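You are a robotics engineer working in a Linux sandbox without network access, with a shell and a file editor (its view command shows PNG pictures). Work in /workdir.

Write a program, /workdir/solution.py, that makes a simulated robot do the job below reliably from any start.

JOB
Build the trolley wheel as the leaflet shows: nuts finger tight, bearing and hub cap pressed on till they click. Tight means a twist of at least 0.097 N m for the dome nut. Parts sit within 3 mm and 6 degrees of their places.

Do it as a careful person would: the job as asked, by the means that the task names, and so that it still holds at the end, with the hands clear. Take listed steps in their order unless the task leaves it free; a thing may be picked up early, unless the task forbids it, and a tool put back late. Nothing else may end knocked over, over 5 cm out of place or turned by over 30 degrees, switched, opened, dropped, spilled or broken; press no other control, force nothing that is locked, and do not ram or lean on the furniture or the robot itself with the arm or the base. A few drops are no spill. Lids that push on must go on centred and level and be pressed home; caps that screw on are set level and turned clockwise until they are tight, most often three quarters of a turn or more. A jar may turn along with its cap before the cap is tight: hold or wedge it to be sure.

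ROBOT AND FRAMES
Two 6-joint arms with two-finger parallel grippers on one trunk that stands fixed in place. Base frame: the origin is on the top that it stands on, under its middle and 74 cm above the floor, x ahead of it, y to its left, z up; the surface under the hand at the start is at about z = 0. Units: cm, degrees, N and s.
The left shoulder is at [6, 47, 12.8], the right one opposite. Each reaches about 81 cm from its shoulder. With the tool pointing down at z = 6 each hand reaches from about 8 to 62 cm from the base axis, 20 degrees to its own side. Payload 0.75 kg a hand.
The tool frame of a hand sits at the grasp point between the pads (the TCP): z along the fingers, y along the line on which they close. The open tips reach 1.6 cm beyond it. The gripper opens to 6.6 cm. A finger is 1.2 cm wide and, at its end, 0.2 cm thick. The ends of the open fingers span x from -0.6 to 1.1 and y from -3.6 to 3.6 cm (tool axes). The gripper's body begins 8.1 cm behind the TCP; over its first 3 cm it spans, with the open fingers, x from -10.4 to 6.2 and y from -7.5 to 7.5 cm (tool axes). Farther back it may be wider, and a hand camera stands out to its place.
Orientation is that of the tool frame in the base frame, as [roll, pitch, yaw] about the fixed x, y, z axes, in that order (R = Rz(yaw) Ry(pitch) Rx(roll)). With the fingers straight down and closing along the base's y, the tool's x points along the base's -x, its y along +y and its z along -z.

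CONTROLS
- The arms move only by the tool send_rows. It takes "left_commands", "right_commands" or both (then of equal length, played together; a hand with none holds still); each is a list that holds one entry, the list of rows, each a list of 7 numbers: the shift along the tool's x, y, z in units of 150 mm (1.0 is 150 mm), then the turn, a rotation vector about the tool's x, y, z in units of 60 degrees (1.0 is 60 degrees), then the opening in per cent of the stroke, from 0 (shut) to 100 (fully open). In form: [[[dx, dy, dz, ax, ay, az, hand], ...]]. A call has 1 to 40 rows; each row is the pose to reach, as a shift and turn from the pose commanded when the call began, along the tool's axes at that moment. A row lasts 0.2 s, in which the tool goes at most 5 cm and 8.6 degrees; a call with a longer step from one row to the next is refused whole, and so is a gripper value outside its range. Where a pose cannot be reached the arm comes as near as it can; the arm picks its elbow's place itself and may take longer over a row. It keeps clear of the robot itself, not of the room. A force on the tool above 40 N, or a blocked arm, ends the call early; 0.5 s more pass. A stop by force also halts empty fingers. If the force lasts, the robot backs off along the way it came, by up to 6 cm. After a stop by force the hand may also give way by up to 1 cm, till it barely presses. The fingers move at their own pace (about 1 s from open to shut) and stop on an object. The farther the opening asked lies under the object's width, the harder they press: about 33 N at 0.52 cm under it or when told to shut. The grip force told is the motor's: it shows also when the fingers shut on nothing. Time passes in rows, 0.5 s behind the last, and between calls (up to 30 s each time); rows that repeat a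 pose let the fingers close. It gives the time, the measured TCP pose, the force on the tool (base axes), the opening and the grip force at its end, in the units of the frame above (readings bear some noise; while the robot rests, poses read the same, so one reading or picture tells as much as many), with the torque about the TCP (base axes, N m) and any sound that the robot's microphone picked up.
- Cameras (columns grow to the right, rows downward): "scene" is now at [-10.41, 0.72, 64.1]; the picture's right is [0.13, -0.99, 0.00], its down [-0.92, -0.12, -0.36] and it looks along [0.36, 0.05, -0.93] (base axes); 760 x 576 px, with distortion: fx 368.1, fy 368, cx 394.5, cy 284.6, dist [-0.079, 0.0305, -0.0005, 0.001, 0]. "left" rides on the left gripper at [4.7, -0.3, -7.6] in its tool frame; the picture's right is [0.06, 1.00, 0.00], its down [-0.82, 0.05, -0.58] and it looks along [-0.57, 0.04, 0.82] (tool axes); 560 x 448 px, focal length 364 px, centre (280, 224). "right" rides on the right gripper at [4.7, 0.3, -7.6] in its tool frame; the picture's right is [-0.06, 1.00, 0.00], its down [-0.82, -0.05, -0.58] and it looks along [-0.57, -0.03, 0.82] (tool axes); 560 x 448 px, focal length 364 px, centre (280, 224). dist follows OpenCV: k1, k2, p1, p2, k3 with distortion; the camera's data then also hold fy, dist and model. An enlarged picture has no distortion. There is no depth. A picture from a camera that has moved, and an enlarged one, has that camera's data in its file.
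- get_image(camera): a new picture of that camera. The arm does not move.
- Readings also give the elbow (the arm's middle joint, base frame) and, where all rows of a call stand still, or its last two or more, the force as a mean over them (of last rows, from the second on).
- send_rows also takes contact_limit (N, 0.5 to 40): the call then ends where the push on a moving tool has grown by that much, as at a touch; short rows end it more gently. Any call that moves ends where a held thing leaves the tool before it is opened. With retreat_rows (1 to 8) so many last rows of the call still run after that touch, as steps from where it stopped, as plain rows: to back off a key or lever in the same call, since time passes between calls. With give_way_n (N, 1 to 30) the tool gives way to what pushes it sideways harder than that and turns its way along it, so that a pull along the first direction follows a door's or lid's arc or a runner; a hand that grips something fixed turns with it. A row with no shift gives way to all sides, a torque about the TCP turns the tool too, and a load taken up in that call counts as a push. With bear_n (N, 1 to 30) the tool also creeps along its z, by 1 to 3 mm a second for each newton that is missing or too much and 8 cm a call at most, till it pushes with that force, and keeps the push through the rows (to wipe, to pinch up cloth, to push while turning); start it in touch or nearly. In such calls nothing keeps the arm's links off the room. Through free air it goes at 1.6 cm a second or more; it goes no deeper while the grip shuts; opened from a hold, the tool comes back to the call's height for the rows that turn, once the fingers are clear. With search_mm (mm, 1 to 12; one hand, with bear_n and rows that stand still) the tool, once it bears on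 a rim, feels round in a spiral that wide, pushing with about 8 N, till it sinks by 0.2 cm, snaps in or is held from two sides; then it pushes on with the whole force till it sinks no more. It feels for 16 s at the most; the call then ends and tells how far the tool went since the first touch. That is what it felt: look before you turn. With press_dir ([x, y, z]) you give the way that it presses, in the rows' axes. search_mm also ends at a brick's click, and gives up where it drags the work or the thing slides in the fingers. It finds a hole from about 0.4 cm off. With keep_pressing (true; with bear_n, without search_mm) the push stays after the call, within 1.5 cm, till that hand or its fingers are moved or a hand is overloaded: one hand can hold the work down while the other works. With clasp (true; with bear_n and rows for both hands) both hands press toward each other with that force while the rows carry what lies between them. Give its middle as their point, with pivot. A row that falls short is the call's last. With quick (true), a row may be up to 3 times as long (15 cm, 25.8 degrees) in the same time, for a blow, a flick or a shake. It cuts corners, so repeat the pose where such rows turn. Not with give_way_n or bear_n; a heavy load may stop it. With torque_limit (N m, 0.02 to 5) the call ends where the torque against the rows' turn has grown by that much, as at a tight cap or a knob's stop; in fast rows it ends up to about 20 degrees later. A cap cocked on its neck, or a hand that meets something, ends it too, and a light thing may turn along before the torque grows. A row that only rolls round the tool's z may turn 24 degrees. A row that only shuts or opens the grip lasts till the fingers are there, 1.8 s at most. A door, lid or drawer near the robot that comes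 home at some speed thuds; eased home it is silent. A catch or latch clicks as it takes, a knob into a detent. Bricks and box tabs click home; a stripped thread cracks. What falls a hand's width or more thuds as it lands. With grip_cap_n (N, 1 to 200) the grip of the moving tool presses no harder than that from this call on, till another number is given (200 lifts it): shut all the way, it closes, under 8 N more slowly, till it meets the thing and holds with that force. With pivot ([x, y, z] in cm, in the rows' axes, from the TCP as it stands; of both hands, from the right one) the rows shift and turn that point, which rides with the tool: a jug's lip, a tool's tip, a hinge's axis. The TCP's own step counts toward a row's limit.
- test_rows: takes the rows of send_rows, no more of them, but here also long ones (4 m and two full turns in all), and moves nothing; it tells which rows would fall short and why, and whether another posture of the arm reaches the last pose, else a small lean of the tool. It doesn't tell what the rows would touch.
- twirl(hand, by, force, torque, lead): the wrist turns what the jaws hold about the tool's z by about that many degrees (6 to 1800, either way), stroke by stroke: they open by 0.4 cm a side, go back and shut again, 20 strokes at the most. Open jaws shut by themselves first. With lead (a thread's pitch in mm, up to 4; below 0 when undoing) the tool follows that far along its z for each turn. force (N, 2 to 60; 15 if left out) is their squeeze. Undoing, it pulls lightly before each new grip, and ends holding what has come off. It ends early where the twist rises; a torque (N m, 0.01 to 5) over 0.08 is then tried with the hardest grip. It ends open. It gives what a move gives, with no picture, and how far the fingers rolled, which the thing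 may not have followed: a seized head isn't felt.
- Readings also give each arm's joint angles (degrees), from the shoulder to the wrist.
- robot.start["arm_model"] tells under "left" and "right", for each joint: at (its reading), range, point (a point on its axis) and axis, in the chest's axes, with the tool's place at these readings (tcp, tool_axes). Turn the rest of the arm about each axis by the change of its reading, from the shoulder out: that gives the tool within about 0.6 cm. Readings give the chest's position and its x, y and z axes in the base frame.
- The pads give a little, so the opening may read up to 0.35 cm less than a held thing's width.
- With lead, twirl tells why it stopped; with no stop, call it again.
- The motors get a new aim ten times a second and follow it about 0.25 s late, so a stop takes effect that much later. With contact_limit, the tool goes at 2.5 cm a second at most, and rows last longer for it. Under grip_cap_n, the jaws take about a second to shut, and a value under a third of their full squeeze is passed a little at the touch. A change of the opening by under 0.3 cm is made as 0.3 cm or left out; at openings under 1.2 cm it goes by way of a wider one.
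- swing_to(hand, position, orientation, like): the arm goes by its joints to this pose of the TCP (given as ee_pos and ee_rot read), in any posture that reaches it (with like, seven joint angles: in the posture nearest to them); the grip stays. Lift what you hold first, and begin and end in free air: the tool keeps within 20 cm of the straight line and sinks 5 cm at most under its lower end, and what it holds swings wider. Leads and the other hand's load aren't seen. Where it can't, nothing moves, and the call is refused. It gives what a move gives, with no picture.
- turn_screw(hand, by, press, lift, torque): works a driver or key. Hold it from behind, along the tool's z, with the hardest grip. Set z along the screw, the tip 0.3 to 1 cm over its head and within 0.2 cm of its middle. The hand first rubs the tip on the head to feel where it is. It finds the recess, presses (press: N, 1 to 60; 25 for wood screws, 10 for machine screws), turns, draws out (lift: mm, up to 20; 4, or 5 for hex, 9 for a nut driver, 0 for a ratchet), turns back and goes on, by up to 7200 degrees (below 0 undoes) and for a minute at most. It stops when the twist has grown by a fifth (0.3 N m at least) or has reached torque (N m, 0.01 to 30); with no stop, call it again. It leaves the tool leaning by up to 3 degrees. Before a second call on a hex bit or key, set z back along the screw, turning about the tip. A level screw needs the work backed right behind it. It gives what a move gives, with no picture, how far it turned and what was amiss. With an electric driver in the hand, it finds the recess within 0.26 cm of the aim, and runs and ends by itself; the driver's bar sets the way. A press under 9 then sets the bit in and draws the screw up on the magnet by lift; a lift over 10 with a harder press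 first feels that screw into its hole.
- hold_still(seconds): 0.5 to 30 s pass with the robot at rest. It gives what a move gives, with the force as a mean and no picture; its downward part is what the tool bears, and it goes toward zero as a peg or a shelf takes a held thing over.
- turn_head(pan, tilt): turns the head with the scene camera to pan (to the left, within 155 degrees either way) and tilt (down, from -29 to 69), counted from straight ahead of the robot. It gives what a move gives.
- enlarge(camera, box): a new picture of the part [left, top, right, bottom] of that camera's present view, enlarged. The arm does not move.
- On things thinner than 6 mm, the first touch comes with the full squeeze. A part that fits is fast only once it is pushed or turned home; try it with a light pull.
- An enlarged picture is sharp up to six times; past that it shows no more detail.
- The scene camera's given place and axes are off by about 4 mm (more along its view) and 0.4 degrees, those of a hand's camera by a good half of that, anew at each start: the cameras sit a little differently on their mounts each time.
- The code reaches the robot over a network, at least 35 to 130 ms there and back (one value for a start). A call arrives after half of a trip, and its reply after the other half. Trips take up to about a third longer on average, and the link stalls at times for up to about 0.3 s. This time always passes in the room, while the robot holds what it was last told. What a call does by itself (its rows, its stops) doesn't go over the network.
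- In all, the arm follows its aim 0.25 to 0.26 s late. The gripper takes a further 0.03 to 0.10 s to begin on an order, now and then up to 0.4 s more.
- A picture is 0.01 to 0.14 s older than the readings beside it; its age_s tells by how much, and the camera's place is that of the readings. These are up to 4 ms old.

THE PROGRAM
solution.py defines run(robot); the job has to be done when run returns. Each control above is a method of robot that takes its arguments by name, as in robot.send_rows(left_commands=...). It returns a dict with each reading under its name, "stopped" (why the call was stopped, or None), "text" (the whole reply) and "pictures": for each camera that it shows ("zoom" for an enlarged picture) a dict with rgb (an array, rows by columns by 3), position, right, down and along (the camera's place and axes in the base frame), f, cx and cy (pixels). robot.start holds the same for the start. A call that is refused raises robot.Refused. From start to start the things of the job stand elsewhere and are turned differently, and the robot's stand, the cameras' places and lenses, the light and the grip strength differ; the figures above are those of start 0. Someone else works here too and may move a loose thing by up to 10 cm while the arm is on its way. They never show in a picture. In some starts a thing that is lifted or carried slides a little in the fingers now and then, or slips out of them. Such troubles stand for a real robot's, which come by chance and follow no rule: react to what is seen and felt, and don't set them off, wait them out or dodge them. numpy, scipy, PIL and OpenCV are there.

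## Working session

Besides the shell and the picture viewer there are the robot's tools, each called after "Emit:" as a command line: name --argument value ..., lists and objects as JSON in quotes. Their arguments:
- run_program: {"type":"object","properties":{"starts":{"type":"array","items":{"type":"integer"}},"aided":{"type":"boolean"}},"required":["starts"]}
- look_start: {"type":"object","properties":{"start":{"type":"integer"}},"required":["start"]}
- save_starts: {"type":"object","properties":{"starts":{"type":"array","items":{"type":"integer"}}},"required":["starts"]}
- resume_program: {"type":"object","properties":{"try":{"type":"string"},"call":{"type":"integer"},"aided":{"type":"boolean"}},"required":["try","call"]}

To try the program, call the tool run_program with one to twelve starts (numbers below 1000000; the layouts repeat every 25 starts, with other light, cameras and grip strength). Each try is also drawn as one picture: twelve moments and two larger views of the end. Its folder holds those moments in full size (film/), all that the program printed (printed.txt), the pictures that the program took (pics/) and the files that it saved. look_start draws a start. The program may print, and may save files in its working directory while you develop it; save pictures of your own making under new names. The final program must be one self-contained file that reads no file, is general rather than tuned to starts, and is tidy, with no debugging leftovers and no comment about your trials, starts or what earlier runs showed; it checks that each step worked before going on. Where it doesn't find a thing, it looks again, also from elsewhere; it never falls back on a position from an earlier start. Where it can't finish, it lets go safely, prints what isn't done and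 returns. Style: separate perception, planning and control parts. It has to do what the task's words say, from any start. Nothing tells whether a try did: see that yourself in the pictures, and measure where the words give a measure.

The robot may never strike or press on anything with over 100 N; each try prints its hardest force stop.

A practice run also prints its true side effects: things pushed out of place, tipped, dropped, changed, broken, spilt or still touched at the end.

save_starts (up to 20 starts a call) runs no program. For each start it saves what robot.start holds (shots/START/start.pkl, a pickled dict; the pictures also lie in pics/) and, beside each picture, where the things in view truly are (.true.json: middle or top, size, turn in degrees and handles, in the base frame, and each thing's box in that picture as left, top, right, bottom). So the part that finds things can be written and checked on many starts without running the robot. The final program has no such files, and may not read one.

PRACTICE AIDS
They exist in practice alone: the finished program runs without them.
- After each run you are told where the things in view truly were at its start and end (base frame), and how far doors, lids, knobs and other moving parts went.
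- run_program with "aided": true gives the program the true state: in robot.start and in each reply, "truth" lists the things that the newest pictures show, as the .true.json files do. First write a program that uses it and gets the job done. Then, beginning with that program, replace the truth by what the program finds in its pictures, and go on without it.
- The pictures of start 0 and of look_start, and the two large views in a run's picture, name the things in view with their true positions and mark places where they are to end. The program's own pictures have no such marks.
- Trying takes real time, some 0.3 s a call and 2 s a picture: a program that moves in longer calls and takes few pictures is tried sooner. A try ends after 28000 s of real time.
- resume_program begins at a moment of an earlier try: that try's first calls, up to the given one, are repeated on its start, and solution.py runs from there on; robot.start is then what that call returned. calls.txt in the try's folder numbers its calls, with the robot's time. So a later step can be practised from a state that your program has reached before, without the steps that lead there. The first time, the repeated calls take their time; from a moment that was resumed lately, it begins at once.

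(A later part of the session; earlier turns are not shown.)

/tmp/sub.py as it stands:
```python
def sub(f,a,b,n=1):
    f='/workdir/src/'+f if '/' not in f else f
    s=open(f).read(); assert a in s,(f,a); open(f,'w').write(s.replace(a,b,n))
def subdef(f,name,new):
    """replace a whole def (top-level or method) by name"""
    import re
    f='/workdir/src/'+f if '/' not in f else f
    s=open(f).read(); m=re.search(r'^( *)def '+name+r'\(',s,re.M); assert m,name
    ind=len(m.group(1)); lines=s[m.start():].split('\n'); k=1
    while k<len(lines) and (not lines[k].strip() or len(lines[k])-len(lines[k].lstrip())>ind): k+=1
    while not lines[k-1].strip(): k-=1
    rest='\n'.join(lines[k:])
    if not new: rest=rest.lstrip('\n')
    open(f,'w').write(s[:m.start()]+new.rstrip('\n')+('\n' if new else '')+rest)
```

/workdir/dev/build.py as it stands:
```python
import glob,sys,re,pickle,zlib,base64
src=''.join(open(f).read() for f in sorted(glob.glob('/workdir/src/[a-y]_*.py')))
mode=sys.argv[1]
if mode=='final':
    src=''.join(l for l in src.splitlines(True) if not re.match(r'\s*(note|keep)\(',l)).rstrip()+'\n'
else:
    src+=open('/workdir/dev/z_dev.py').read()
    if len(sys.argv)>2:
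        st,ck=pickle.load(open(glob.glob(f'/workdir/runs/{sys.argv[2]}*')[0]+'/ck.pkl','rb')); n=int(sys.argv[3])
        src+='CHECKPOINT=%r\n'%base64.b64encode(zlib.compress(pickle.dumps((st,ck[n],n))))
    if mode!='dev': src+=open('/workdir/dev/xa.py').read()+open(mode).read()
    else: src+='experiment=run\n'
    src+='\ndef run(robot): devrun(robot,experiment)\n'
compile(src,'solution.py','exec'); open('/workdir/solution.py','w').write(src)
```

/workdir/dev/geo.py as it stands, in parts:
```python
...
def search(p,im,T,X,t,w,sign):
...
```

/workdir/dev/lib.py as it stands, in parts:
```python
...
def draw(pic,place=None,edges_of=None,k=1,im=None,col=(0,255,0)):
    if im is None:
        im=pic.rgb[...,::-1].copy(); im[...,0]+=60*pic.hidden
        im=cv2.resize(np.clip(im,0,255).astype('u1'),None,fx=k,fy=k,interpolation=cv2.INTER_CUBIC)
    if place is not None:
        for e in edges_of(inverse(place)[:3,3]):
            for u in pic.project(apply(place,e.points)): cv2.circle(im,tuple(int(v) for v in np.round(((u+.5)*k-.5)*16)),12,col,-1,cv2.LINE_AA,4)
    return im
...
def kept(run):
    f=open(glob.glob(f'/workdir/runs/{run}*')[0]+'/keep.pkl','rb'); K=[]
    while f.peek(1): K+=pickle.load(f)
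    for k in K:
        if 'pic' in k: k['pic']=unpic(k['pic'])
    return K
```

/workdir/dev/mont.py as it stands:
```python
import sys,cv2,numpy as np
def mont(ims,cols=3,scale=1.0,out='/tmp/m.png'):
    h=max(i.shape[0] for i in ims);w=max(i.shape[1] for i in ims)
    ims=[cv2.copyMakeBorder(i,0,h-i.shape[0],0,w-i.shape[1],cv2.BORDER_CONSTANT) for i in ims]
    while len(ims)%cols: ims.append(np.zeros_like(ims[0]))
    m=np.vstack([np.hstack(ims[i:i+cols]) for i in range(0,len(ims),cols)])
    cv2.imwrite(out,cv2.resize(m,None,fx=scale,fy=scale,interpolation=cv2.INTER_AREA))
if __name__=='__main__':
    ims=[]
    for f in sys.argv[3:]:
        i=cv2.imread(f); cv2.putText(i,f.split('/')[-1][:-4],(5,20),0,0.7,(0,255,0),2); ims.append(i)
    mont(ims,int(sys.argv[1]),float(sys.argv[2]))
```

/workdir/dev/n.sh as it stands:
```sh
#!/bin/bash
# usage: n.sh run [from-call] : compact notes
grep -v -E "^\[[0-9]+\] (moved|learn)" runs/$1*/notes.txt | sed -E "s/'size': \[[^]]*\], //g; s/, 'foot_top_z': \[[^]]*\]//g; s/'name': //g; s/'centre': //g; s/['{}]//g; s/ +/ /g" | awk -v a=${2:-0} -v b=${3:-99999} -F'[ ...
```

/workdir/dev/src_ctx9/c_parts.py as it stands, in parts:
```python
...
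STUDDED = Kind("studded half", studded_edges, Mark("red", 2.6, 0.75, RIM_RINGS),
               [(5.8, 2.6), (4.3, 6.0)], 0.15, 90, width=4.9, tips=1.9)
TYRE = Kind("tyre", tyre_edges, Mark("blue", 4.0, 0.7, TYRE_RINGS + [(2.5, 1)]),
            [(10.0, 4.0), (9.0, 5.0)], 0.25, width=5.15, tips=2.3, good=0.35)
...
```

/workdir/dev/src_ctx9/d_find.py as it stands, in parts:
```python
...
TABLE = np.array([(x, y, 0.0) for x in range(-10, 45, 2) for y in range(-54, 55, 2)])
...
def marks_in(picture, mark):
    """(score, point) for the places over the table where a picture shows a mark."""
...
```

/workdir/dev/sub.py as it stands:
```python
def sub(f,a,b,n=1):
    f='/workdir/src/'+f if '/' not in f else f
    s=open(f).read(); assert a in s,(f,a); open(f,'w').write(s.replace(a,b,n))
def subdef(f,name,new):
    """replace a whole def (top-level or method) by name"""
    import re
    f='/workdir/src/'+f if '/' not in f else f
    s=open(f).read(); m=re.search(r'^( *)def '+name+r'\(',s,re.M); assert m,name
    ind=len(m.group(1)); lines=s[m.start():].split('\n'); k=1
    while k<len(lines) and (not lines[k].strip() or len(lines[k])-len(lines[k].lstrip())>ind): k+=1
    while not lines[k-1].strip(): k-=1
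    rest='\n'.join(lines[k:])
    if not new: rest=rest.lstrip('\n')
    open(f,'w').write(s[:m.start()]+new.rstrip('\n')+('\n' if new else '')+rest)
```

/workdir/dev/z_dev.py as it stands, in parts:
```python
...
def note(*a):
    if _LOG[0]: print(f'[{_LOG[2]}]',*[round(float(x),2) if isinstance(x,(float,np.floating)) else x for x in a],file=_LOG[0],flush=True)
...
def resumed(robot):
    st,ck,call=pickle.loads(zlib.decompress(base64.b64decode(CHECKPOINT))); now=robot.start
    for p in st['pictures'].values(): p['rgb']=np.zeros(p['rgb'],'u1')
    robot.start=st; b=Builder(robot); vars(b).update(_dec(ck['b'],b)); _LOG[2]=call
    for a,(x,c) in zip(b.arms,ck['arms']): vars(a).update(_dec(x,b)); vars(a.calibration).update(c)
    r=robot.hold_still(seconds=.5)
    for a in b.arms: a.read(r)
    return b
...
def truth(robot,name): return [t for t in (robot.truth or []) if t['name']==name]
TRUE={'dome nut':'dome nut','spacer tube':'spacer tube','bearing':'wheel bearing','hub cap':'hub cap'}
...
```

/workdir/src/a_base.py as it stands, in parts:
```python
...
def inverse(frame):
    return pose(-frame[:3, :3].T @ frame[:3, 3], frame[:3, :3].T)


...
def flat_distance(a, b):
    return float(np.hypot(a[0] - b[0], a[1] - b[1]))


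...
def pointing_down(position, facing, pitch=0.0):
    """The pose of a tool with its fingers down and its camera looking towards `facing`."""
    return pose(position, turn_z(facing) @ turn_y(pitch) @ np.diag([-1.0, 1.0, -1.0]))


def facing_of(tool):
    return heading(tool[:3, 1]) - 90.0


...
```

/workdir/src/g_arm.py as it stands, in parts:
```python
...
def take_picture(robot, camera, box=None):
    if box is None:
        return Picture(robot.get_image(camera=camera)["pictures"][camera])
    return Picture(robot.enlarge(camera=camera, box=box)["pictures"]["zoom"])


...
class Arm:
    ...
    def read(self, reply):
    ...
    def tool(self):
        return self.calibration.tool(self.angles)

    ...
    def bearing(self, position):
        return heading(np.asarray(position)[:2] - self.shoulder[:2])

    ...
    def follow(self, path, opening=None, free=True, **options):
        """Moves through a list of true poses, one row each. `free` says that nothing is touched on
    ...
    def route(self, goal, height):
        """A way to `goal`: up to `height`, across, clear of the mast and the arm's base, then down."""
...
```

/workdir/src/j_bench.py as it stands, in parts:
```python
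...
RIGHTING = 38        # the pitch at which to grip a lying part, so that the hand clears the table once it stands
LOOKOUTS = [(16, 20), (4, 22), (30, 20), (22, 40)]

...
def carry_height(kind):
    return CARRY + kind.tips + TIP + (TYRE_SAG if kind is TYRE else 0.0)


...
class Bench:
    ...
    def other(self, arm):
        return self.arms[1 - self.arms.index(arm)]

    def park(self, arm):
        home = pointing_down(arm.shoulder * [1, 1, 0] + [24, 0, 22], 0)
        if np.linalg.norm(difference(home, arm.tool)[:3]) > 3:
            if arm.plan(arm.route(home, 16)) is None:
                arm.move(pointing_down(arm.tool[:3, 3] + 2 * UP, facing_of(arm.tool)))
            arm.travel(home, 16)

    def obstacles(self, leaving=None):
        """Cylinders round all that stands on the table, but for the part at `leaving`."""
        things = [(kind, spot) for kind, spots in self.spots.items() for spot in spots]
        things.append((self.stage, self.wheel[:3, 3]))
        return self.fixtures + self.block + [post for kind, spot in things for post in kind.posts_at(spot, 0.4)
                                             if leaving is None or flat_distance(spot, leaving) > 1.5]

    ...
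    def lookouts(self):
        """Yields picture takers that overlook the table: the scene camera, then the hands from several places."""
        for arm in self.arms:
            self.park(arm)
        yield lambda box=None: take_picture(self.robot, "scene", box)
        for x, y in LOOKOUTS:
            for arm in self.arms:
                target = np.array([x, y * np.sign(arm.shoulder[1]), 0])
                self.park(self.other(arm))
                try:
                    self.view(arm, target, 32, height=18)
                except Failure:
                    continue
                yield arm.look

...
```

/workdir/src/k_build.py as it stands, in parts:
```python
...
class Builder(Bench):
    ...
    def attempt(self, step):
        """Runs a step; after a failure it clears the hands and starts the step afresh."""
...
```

```bash
cd /workdir; cat runs/051_start212/notes.txt | head -12 | cut -c1-200; ls runs/051_start212/pics; cat src/d_find.py; dev/n.sh 051_start222 50 110; cat dev/t_show.py
```

```text
[0] ===== finding the parts
[3] moved left [29.92 47.04 21.91] [-0.1   0.04 -0.09] [-0.1  -1.08 -0.33  0.1   0.15  0.2 ] [-63.96 -64.99  -0.02   0.53   1.73 -63.95]
[5] moved right [ 29.91 -47.07  21.95] [-0.09 -0.07 -0.05] [-0.04 -1.3   0.08  0.06 -0.5   0.06] [ -3.37  -7.99  26.4    0.06 -18.91  -3.35]
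[6] Traceback (most recent call last):
  File "solution.py", line 2191, in devrun
    try: f(spy)
         ~^^^^^
  File "solution.py", line 2113, in run
    Builder(robot).build()
    ~~~~~~~~~~~~~~~~~~~~^^
  File "solution.py", line 1666, in build
    self.attempt(steps[0][1])
000_left.json
000_left.png
000_right.json
000_right.png
000_scene.json
000_scene.png
007_scene.json
007_scene.png
# ======================================================================================
# Perception: finding parts
# ======================================================================================
TABLE = np.array([(x, y, 0.0) for x in range(-10, 45, 2) for y in range(-54, 55, 2)])
TOLERANCES = (0.25, 0.6)  # a strict and a lenient edge fit are both tried


def correlate(view, seen, template):
    """How well a template (NaN: any value) matches the seen part of a view, at each place."""
    used = np.isfinite(template).astype(np.float32)
    pattern = np.nan_to_num(template)
    seen = seen.astype(np.float32)
    view = (view - view.mean()) * seen

    def slide(image, kernel):
        return cv2.filter2D(image, -1, kernel, borderType=cv2.BORDER_CONSTANT)

    count = np.maximum(slide(seen, used), 1)
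    view_sum, pattern_sum = slide(view, used), slide(seen, pattern)
    view_spread = np.maximum(slide(view * view, used) - view_sum ** 2 / count, 0) + 50 * count
    pattern_spread = np.maximum(slide(seen, pattern * pattern) - pattern_sum ** 2 / count, 0) + 1e-3 * count
    score = (slide(view, pattern) - view_sum * pattern_sum / count) / np.sqrt(view_spread * pattern_spread)
    return score * (count > 0.7 * used.sum())


def marks_in(picture, mark):
    """(score, point) for the places over the table where a picture shows a mark."""
    area = TABLE[picture.shows(picture.pixels(TABLE + mark.height * UP))]
    if not len(area):
        return []
    x, y = np.meshgrid(*(np.arange(area[:, axis].min() - 3, area[:, axis].max() + 3, mark.step) for axis in (0, 1)))
    grid = np.stack([x, y, np.full_like(x, mark.height)], -1)
    pixels = picture.pixels(grid)
    view, seen = sample(picture.channel(mark.channel), pixels), picture.shows(pixels)
    score = np.max([correlate(view, seen, template) for template in mark.templates], 0)
    peaks = (score > mark.least) & (score == cv2.dilate(score, np.ones(mark.templates[0].shape, np.uint8)))
    return list(zip(score[peaks], grid[peaks]))


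def tiles_of(picture):
    """Overlapping boxes of a picture that, enlarged, show the table finely enough for the small parts."""
    area = TABLE[picture.shows(picture.pixels(TABLE))]
    if not len(area):
        return []
    pixels, whole = picture.pixels(area), np.array([picture.width, picture.height])
    distance = np.median(np.linalg.norm(area - picture.camera[:3, 3], axis=1))
    size = whole / np.clip(distance / picture.focal[0] / 0.05, 1.5, 6)
    cells = np.unique((pixels - pixels.min(0)) // (0.8 * size), axis=0)
    middles = np.clip(pixels.min(0) + (cells + 0.5) * 0.8 * size, size / 2, whole - size / 2)
    return [[int(value) for value in np.r_[middle - size / 2, middle + size / 2]] for middle in middles]


def spot_parts(look, wanted, posts):
    """Where parts seem to stand in a camera's view, the likeliest first. `look` takes a picture of a box or of
    the whole, `wanted` tells how many of each kind are sought, and what lies on `posts` or on a part of an
    earlier kind is passed over."""
    whole = look()
    tiles = [] if all(kind.large for kind in wanted) else [look(box) for box in tiles_of(whole)]
    posts, spots = list(posts), {kind: [] for kind in wanted}
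    for kind in wanted:
        marks = [mark for picture in ([whole] if kind.large else tiles) for mark in marks_in(picture, kind.mark)]
        marks = [mark for mark in marks if kind not in FAINT or abs(mark[1][0] - 15) < 22]  # the leaflet stands beyond
        for _, point in sorted(marks, key=lambda mark: -mark[0]):
            ray = along_rays(point, whole.camera[:3, 3], np.arange(0, 7, 0.5)[:, None])
            if len(spots[kind]) < wanted[kind] and clearance(point[None] if kind.large else ray, posts) > 0:
                note("spotted", kind.name, _, point)
                spots[kind].append(np.r_[point[:2], kind.level])
                posts += kind.posts_at(point, 0.5)
    keep(picture=whole, tag="survey")
    return spots


def locate(picture, kind, guess, spread, tilt=0.3):
    """Fits a part that is within `spread` cm and `tilt` degrees of the pose `guess`. Gives None if it is not there."""
    starts = [(guess, spread if kind.large else 0.4)]
    if not kind.large:
        starts += [(standing(point * [1, 1, 0] + kind.level * UP), 0.4) for _, point in marks_in(picture, kind.mark)
                   if flat_distance(point, guess[:3, 3]) < spread]
    sizes = (1,) if kind in FAINT else (0.94, 1, 1.06)  # faint edges do not tell the distance
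    yaws, fits = np.arange(0, max(kind.symmetry, 1), 6), []
    for start, reach in starts:
        place = inverse(picture.camera) @ start
        leeway = (0.5, 0.5, 0.25 if kind in FAINT else 0.12 * place[2, 3], tilt, tilt, 6 if kind.symmetry else 0.01)
        for rough in sweep_edges(picture, place, kind.edges, (reach, reach), kind.grain, yaws, sizes)[:3]:
            fits += [fit_edges(picture, rough, kind.edges, leeway, 2.5 * kind.grain, each) for each in TOLERANCES]
    fit = max(fits, key=lambda fit: fit.count)
    note("locate", kind.name, fit.share, fit.count, fit.pose[:3, 3], yaw_of(fit.pose), tilt_of(fit.pose))
    keep(picture=picture, tag=kind.name, kind=kind.edges.__name__, guess=guess, place=fit.place, spread=spread, tilt=tilt)
    return fit if fit.share > kind.good and fit.count > 15 else None


def refine(picture, kind, guess):
    """Fits a large part that is within a few millimetres of the pose `guess`. Gives None if it is not there."""
    place = inverse(picture.camera) @ guess
    starts = [place] + sweep_edges(picture, place, kind.edges, (0.6, 0.6), kind.grain / 2)
    fit = max((fit_edges(picture, start, kind.edges, (0.3, 0.3, 0.1, 0.3, 0.3, 0.7), 0.3, tolerance)
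               for start in starts for tolerance in TOLERANCES), key=lambda fit: fit.count)
    note("refine", fit.share, fit.count, difference(fit.pose, guess) * [1, 1, 1, 57, 57, 57])
    keep(picture=picture, tag="closely", kind=kind.edges.__name__, guess=guess, place=fit.place)
    return fit if fit.share > 0.35 and fit.count > 20 else None


def locate_held(picture, kind, guess):
    """Fits a small part that the fingers hold along its y, so that it can only have slid or tipped in its x-z plane."""
    edges, tips, leeway, good = kind.edges, (0, -8, 8), (0.2, 0.03, 0.2, 0.2, 6.0, 0.1), 0.35
    if kind is NUT:
        edges, tips, leeway, good = nut_top_edges, (0,), (0.2, 0.02, 0.05, 0.2, 0.2, 0.1), 0.175
    fits = []
    for tip in tips:
        place = inverse(picture.camera) @ guess @ pose(rotation=turn_y(tip))
        rough, = sweep_edges(picture, place, edges, (0.06, 0.6), kind.grain / 2)
        fits += [fit_edges(picture, rough, edges, leeway, 2.5 * kind.grain, tolerance) for tolerance in TOLERANCES]
    fit = max(fits, key=lambda fit: fit.count)
    note("locate held", kind.name, fit.share, fit.count, difference(inverse(guess) @ fit.pose, np.eye(4)) * [1, 1, 1, 57, 57, 57])
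    keep(picture=picture, tag="held " + kind.name, kind=edges.__name__, guess=guess, place=fit.place)
    return fit if fit.share > good else None


def locate_over_seat(picture, kind, seat, most):
    """The pose of a small part that stands up to `most` over its seat; None if it is not on the seat's axis.
    The bearing and the cap may be cocked."""
    edges, top = TOPS[kind]
    eye, cocked = picture.camera[:3, 3], kind in (BEARING, CAP)
    leeway = (0.3, 0.3, 0.5, *[8 if cocked else 0.3] * 2, 6 if kind.symmetry else 0.01)
    starts = [pose(height * UP) for height in np.arange(0.1, most, 0.5)]
    starts += [pose(0.5 * UP, turn(lean)) for lean in np.radians(20) * spokes(8) if cocked]
    fits = []
    for start in starts:
        place = inverse(picture.camera) @ seat @ start
        rough = sweep_edges(picture, place, edges, (0.15 + 0.15 * most, 0.15 + 0.35 * most), kind.grain,
                            np.arange(0, kind.symmetry + 1, 6))
        fits += [fit_edges(picture, each, edges, leeway, 2.5 * kind.grain) for each in rough[:3]]
    fit = max(fits, key=lambda fit: fit.count)
    heights = np.arange(-0.6, most + 0.6, 0.02)
    ray = along_rays(apply(fit.pose, top * UP), eye, seat[2, 3] + top + heights[:, None])
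    aside = np.linalg.norm(ray[:, :2] - seat[:2, 3], axis=1)
    note("height", kind.name, fit.share, fit.count, heights[aside.argmin()], aside.min(), tilt_of(fit.pose))
    keep(picture=picture, tag="seated " + kind.name, kind=edges.__name__, guess=seat, place=fit.place)
    if fit.share < 0.38 or aside.min() > 0.2 + 0.01 * tilt_of(fit.pose):
        return None
    return pose(seat[:3, 3] + heights[aside.argmin()] * UP, fit.pose[:3, :3])


[54] grabbed tyre [ 0.32 -7.42 3.83] 5.17
[56] chose 0.01 [ 14.25 -17.54 24.46] 0.5 20.0
[59] locate studded half 0.84 256 [19.98 2.6 -0.37] 22.2 1.38
[59] locate outer half 0.45 137 [19.92 2.4 -0.29] 22.21 1.43
[60] chose 0.46 [26.63 0.47 11.8 ] -41.48 0.34
[63] locate tyre 0.2 44 [20.74 -0.51 7.59] -58.57 3.63
[63] FAILURE the tyre does not show in the hand
[70] chose 2.11 [19.24 27.26 3.83] 13.88 0.34
[86] chose 0.01 [12.97 26.28 20.4 ] -0.84 0.0
[89] locate tyre 0.73 152 [14.13 21.72 -0.26] -0.0 0.31
[90] chose 0.04 [20.2 25.99 3.68] 3.79 0.0
[92] locate tyre 0.72 57 [14.21 21.83 0.09] 0.03 1.93
[99] grabbed tyre [ 0.41 -7.42 3.95] 5.1
[101] chose 0.01 [ 14.45 -17.07 24.39] 0.49 20.0
[104] locate studded half 0.85 259 [19.62 2.99 0.01] 24.73 0.24
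[104] locate outer half 0.44 134 [19.59 2.86 0.01] 24.72 0.35
[105] chose 0.55 [22.15 9.98 11.95] 49.35 0.37
[107] locate tyre 0.63 150 [21.3 3.69 7.59] 34.98 1.25
[107] watched [-1.71 -0.69 -1.59] [-1.24 0.12 -0.01]
exec(open('/workdir/dev/lib.py').read())
# args: run:call[:tag-substring] ...
ims=[]; cache={}
for a in sys.argv[1:]:
    run,call,*tag=a.split(':'); K=cache.setdefault(run,None) or kept(run); cache[run]=K
    for k in K:
        if k['call']==int(call) and 'place' in k and (not tag or k['tag'].startswith(tag[0])):
            p=k['pic']; ed=globals()[k['kind']]; f=fit_edges(p,k['place'],ed,(.001,)*6,.01)
            c=k['place'][:3,3]; R=4 if 'tube' in k['tag'] else 2.2
            u=p.project(apply(k['place'],.7*UP)); im=draw(p,k['place'],ed,k=2); r=int(2*R*p.focal[0]/np.linalg.norm(c))
            im=cv2.resize(cv2.getRectSubPix(im,(2*r,2*r),tuple(float(np.clip(2*v,0,m-1)) for v,m in zip(u,im.shape[1::-1]))),(260,260),interpolation=cv2.INTER_AREA)
            cv2.putText(im,f"{run[-3:]}:{call} {k['tag'][:9]} {f.share:.2f}",(3,14),0,.45,(0,255,255),1); ims.append(im)
mont(ims,6)
```

```bash
cd /workdir && cat > /tmp/k.py <<'E'
exec(open('/workdir/dev/lib.py').read())
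K=kept('051_start212'); p=K[0]['pic']; a=draw(p)
print(open('runs/051_start212/pics/000_scene.json').read()[:600].replace('\n','').replace(' ',''))
STUDDED.mark.least=.4; print(marks_in(p,STUDDED.mark))
ims=[cv2.resize(cv2.imread('runs/051_start212/pics/000_scene.png'),(560,448)),cv2.resize(a,(560,448))]
for k in kept('051_start222'):
    if k['call'] in (63,107) and 'place' in k: ims.append(cv2.resize(draw(k['pic'],inverse(k['pic'].camera)@k['guess'],tyre_edges,im=draw(k['pic'],k['place'],tyre_edges),col=(0,0,255)),(560,448)))
mont(ims,2)
st,ck=pickle.load(open('runs/051_start212/ck.pkl','rb')); print({k:v for k,v in st.items() if 'joint' in k or 'ee' in k or 'head' in k})
E
python3 /tmp/k.py
```

```text
{"position":[-103.35,-242.95,119.62],"right":[0.8604,-0.5096,0.0],"down":[-0.1359,-0.2295,-0.9638],"along":[0.4912,0.8292,-0.2667],"f":724.7,"cx":394.5,"cy":284.6,"fy":724.5,"dist":[-0.079,0.0305,-0.0005,0.001,0],"model":"radial","age_s":0.111}
[(np.float32(0.43233567), array([ 15.54, -38.75,   2.6 ])), (np.float32(0.444649), array([  3.59, -23.15,   2.6 ])), (np.float32(0.74976206), array([ 23.5 , -22.82,   2.6 ])), (np.float32(0.5112616), array([ 42.75, -18.51,   2.6 ])), (np.float32(0.67652255), array([17.2, -6.9,  2.6])), (np.float32(0.45725104), array([41.75, -3.58,  2.6 ])), (np.float32(0.53162014), array([0.94, 4.72, 2.6 ])), (np.float32(0.49948326), array([44.07, 19.32,  2.6 ])), (np.float32(0.40457156), array([42.08, 44.54,  2.6 ]))]
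{'left_ee_pos': [29.04, -0.11, 21.56], 'left_ee_rot': [179.3, -0.3, 179.9], 'left_joint angles': [63.9, 42.6, 0.0, 26.5, 0.0, 111.7, 63.9], 'right_ee_pos': [32.73, -45.47, 32.05], 'right_ee_rot': [-179.9, -0.5, 180.0], 'right_joint angles': [3.4, -14.5, 0.0, 87.6, -0.1, 107.4, 3.3]}
```

View /tmp/m.png

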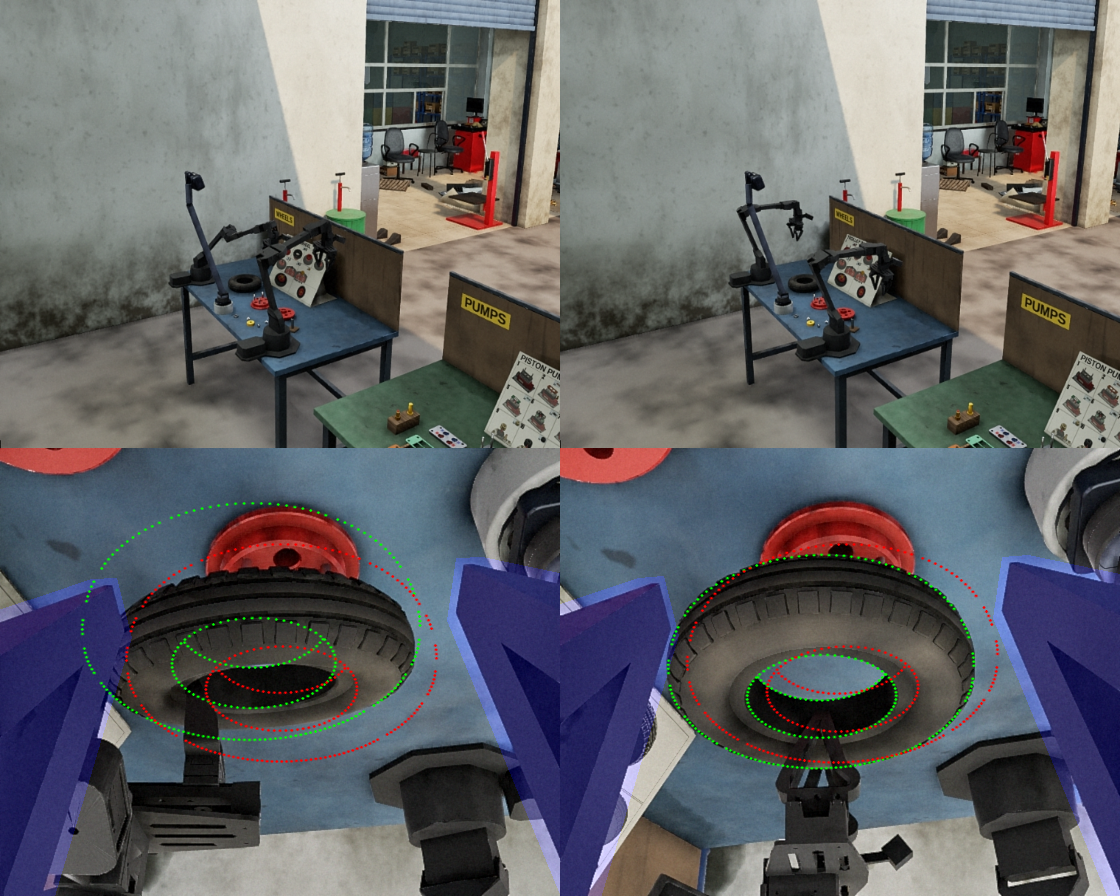

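```bash
cd /workdir && python3 - <<'E'
import json,glob,re
S={}
for f in glob.glob('runs/*/pics/000_scene.json')+glob.glob('shots/*/pics/*scene.json'):
    s=int(re.search(r'(?:start|shots/)(\d+)',f).group(1)); d=json.load(open(f)); S[s]=([round(v) for v in d['position']],round(d['f']))
print(len(S),{s:v for s,v in sorted(S.items()) if abs(v[0][0]+10)>6 or abs(v[0][1])>6 or abs(v[0][2]-64)>8})
print(sorted(v[1] for v in S.values())[::10])
E
cat > dev/x15.py <<'E'
def experiment(robot):
    b=resumed(robot); arm=b.load.arm; eye=b.other(arm)
    def st(tag):
        take_picture(robot,'scene'); note(tag,arm.tool[:3,3],round(facing_of(arm.tool)),[(t['centre'],t['tilt']) for t in truth(robot,'trolley tyre')],arm.width)
    st('start')
    goal=pointing_down([26.63,.47,11.8],arm.bearing([26.63,.47])-41.5)
    path=arm.route(goal,carry_height(TYRE))
    for k in range(0,len(path),2): arm.follow(path[k:k+2]); st(k)
E
python3 dev/build.py dev/x15.py 051_start222 55; awk -v a=44 -v b=63 -F'[][]' '{if($2+0>0)n=$2+0} n>=a&&n<=b' runs/051_start222/notes.txt | sed -E 's/ +/ /g' | cut -c1-150
```

```text
59 {3: ([-51, -34, 125], 725), 4: ([85, 46, 100], 725), 9: ([-66, -40, 79], 725), 15: ([-66, -193, 103], 725), 18: ([-25, -54, 140], 712), 19: ([-82, -71, 100], 725), 53: ([-48, -50, 84], 725), 56: ([-34, -149, 137], 725), 61: ([100, 29, 120], 725), 78: ([-60, -36, 87], 725), 81: ([-43, -91, 139], 725), 212: ([-103, -243, 120], 725), 214: ([-51, -50, 107], 715), 222: ([-68, -25, 76], 678)}
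[314, 337, 370, 394, 420, 725]
[45] moved left [12.04 29.58 20.32] [-0.02 -0.07 -0.08] [ 0.05 -1.3 0.05 -0. 0.29 -0.13] [71.19 -3.32 10.67 0. 1.2 -0.6 ]
[46] locate tyre 0.73 152 [14.03 26.15 -0.18] -0.0 0.52
[46] learn [ 0. 0. -0.18] [-0.12 -0.5 0. ] 0.2
[47] chose 0.01 [19.86 30.68 3.83] 0.69 0.0
[48] moved left [19.64 30.46 8.65] [-0.22 -0.21 0.11] [-0.83 0.4 0.12 0.05 -0.23 -0.58] [-21.34 12.86 16.53 0. -27.63 1.35]
[49] locate tyre 0.72 62 [14.25 25.93 0.33] -0.06 2.3
[49] learn [ 0.19 -0.12 0.33] [ 2.3 -0.01 -0.06] 5.1
[51] moved left [19.98 31.03 7.07] [0.06 0.04 0.04] [-0.06 0.32 0.15 -0.09 -0.27 0.08] [-1.56 2. 1.49 0.14 -3.38 -0.45]
[52] moved left [19.85 30.72 6.08] [-0.01 0.04 0.05] [ 0.24 0.23 0.3 -0.2 -0.63 0.14] [ 1.02 1.83 0.82 -0.19 -2.65 0.75]
[53] moved left [19.86 30.61 3.79] [-0. -0.06 -0.05] [ 0.08 -0.13 0.47 -0.17 -0.63 -0.06] [ 0.1 3.36 2.37 0. -6.07 0.24]
[54] grabbed tyre [ 0.32 -7.42 3.83] 5.17
[55] moved left [19.78 30.76 6.42] [-0.2 0.02 -0.26] [-0.05 -1.97 -0.86 0.1 0.16 -0.18] [ 0. -4.58 -3.04 0. 7.66 -0.07]
[56] chose 0.01 [ 14.25 -17.54 24.46] 0.5 20.0
[58] moved right [ 14.26 -17.67 24.35] [ 0. -0.13 -0.11] [ 0.21 0.37 -1.1 -0.04 -0.29 0.1 ] [ 73.95 10.42 -8.26 0.1 -17.43 -0.43]
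[59] locate studded half 0.84 256 [19.98 2.6 -0.37] 22.2 1.38
[59] locate outer half 0.45 137 [19.92 2.4 -0.29] 22.21 1.43
[59] learn [ 0. 0. -0.37] [ 1.27 -0.54 0. ] 7.3
[60] chose 0.46 [26.63 0.47 11.8 ] -41.48 0.34
[62] moved left [26.81 0.45 11.25] [ 0.19 -0.02 -0.55] [ 0.29 -1.12 0.46 0.29 -0.33 0.07] [16.28 57.65 5.13 0.12 -5.57 0.03]
[63] locate tyre 0.2 44 [20.74 -0.51 7.59] -58.57 3.63
[63] FAILURE the tyre does not show in the hand
```

Emit:
resume_program --try "051_start222" --call 55 --aided true

```text
start 222: the program ran to its end; ended at 91 s after 20 calls; force stops 0; side effects: trolley tyre is still touched; picture: runs/052_start222/film.png
truly, at the start (base frame, cm): studded rim half middle [18.7, 3.1, 3.0], turned -64.0 degrees; trolley tyre middle [14.5, 26.3, 2.5], turned -68.0 degrees; outer rim half middle [27.8, -15.2, 2.0], turned -53.0 degrees; spacer tube middle [31.3, -28.8, 3.4], turned -97.0 degrees; dome nut middle [12.4, -15.3, 0.9], turned -74.0 degrees; dome nut middle [13.3, -8.8, 0.9], turned -80.0 degrees; dome nut middle [1.8, -13.1, 0.9], turned -100.0 degrees; dome nut middle [6.9, -18.6, 0.9], turned -62.0 degrees; wheel bearing middle [12.0, -23.3, 0.4], turned -128.0 degrees; hub cap middle [7.8, -31.3, 0.7], turned -126.0 degrees; peg block middle [31.3, -28.8, 1.2], turned -97.0 degrees
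truly, at the end (base frame, cm): studded rim half middle [18.7, 3.1, 3.0], turned -64.0 degrees; trolley tyre middle [20.0, 2.8, 9.8], turned -123.0 degrees; outer rim half middle [27.8, -15.2, 2.0], turned -53.0 degrees; spacer tube middle [31.3, -28.8, 3.4], turned -97.0 degrees; dome nut middle [12.4, -15.3, 0.9], turned -74.0 degrees; dome nut middle [13.3, -8.8, 0.9], turned -80.0 degrees; dome nut middle [1.8, -13.1, 0.9], turned -100.0 degrees; dome nut middle [6.9, -18.6, 0.9], turned -62.0 degrees; wheel bearing middle [12.0, -23.3, 0.4], turned -128.0 degrees; hub cap middle [7.8, -31.3, 0.7], turned -126.0 degrees; leaflet middle [49.5, 1.4, 13.3], turned -95.0 degrees; peg block middle [31.3, -28.8, 1.2], turned -97.0 degrees
```

```bash
cd /workdir && dev/n.sh 052_start222
```

```text
[57] start [19.77 30.74 6.42] -50 [([14.3, 26.2, 5.2], 0)] 5.17
[59] 0 [19.7 30.86 11.77] -49 [([14.3, 26.4, 10.5], 1)] 5.17
[61] 2 [20.43 28.29 14.85] -55 [([14.6, 24.4, 13.5], 1)] 5.17
[63] 4 [21.29 23.85 14.66] -66 [([14.8, 21.1, 13.3], 2)] 5.17
[65] 6 [22.54 19.16 14.7 ] -75 [([15.9, 17.2, 12.9], 17)] 5.13
[67] 8 [23.53 14.37 14.7 ] -84 [([16.6, 13.5, 12.9], 17)] 5.13
[69] 10 [24.79 9.67 14.98] -92 [([17.8, 9.8, 13.2], 17)] 5.13
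[71] 12 [25.71 5.2 14.93] -100 [([18.8, 6.3, 13.2], 17)] 5.13
[73] 14 [26.66 0.42 14.92] -108 [([19.9, 2.5, 13.2], 17)] 5.13
[75] 16 [26.76 0.77 11.51] -108 [([20.0, 2.8, 9.8], 17)] 5.13
[75] real 27.55 cpu 0.67 MB 97
```

```bash
cd /workdir && python3 - <<'E'
import sys; sys.path.insert(0,'dev')
from sub import *
sub('j_bench.py','''        things.append((self.stage, self.wheel[:3, 3]))
''','''        if self.wheel is not None:
            things.append((self.stage, self.wheel[:3, 3]))
''')
sub('j_bench.py','''        """Yields picture takers that overlook the table: the scene camera, then the hands from several places."""
        for arm in self.arms:
            self.park(arm)
        yield lambda box=None: take_picture(self.robot, "scene", box)
''','''        """Yields picture takers that overlook the table: the scene camera, unless it looks on from too far or too
        low to tell places well, then the hands from several places."""
        for arm in self.arms:
            self.park(arm)
        eye = self.robot.start["pictures"]["scene"]["position"] - TABLE.mean(0)
        if SCENE_AIM_ERROR * (eye @ eye) < 1.5 * eye[2]:
            yield lambda box=None: take_picture(self.robot, "scene", box)
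''')
sub('j_bench.py','''LOOKOUTS = [''','''SCENE_AIM_ERROR = np.radians(0.4)
LOOKOUTS = [''')
E
cat > dev/x18.py <<'E'
SCENE_AIM_ERROR=1
def experiment(robot):
    b=Builder(robot); b.attempt(b.prepare)
    T={}
    for a in b.arms: b.park(a)
    take_picture(robot,'scene')
    names={'tyre':'trolley tyre','outer half':'outer rim half',**TRUE}; out=[]
    for k,sp in b.spots.items():
        t=truth(robot,names[k.name]); out.append((k.name[:4],[round(min([flat_distance(s,x['centre']) for x in t] or [-1]),1) for s in sp]))
    note('RESULT',out)
E
python3 dev/build.py dev/x18.py
```

```text
(no output)
```

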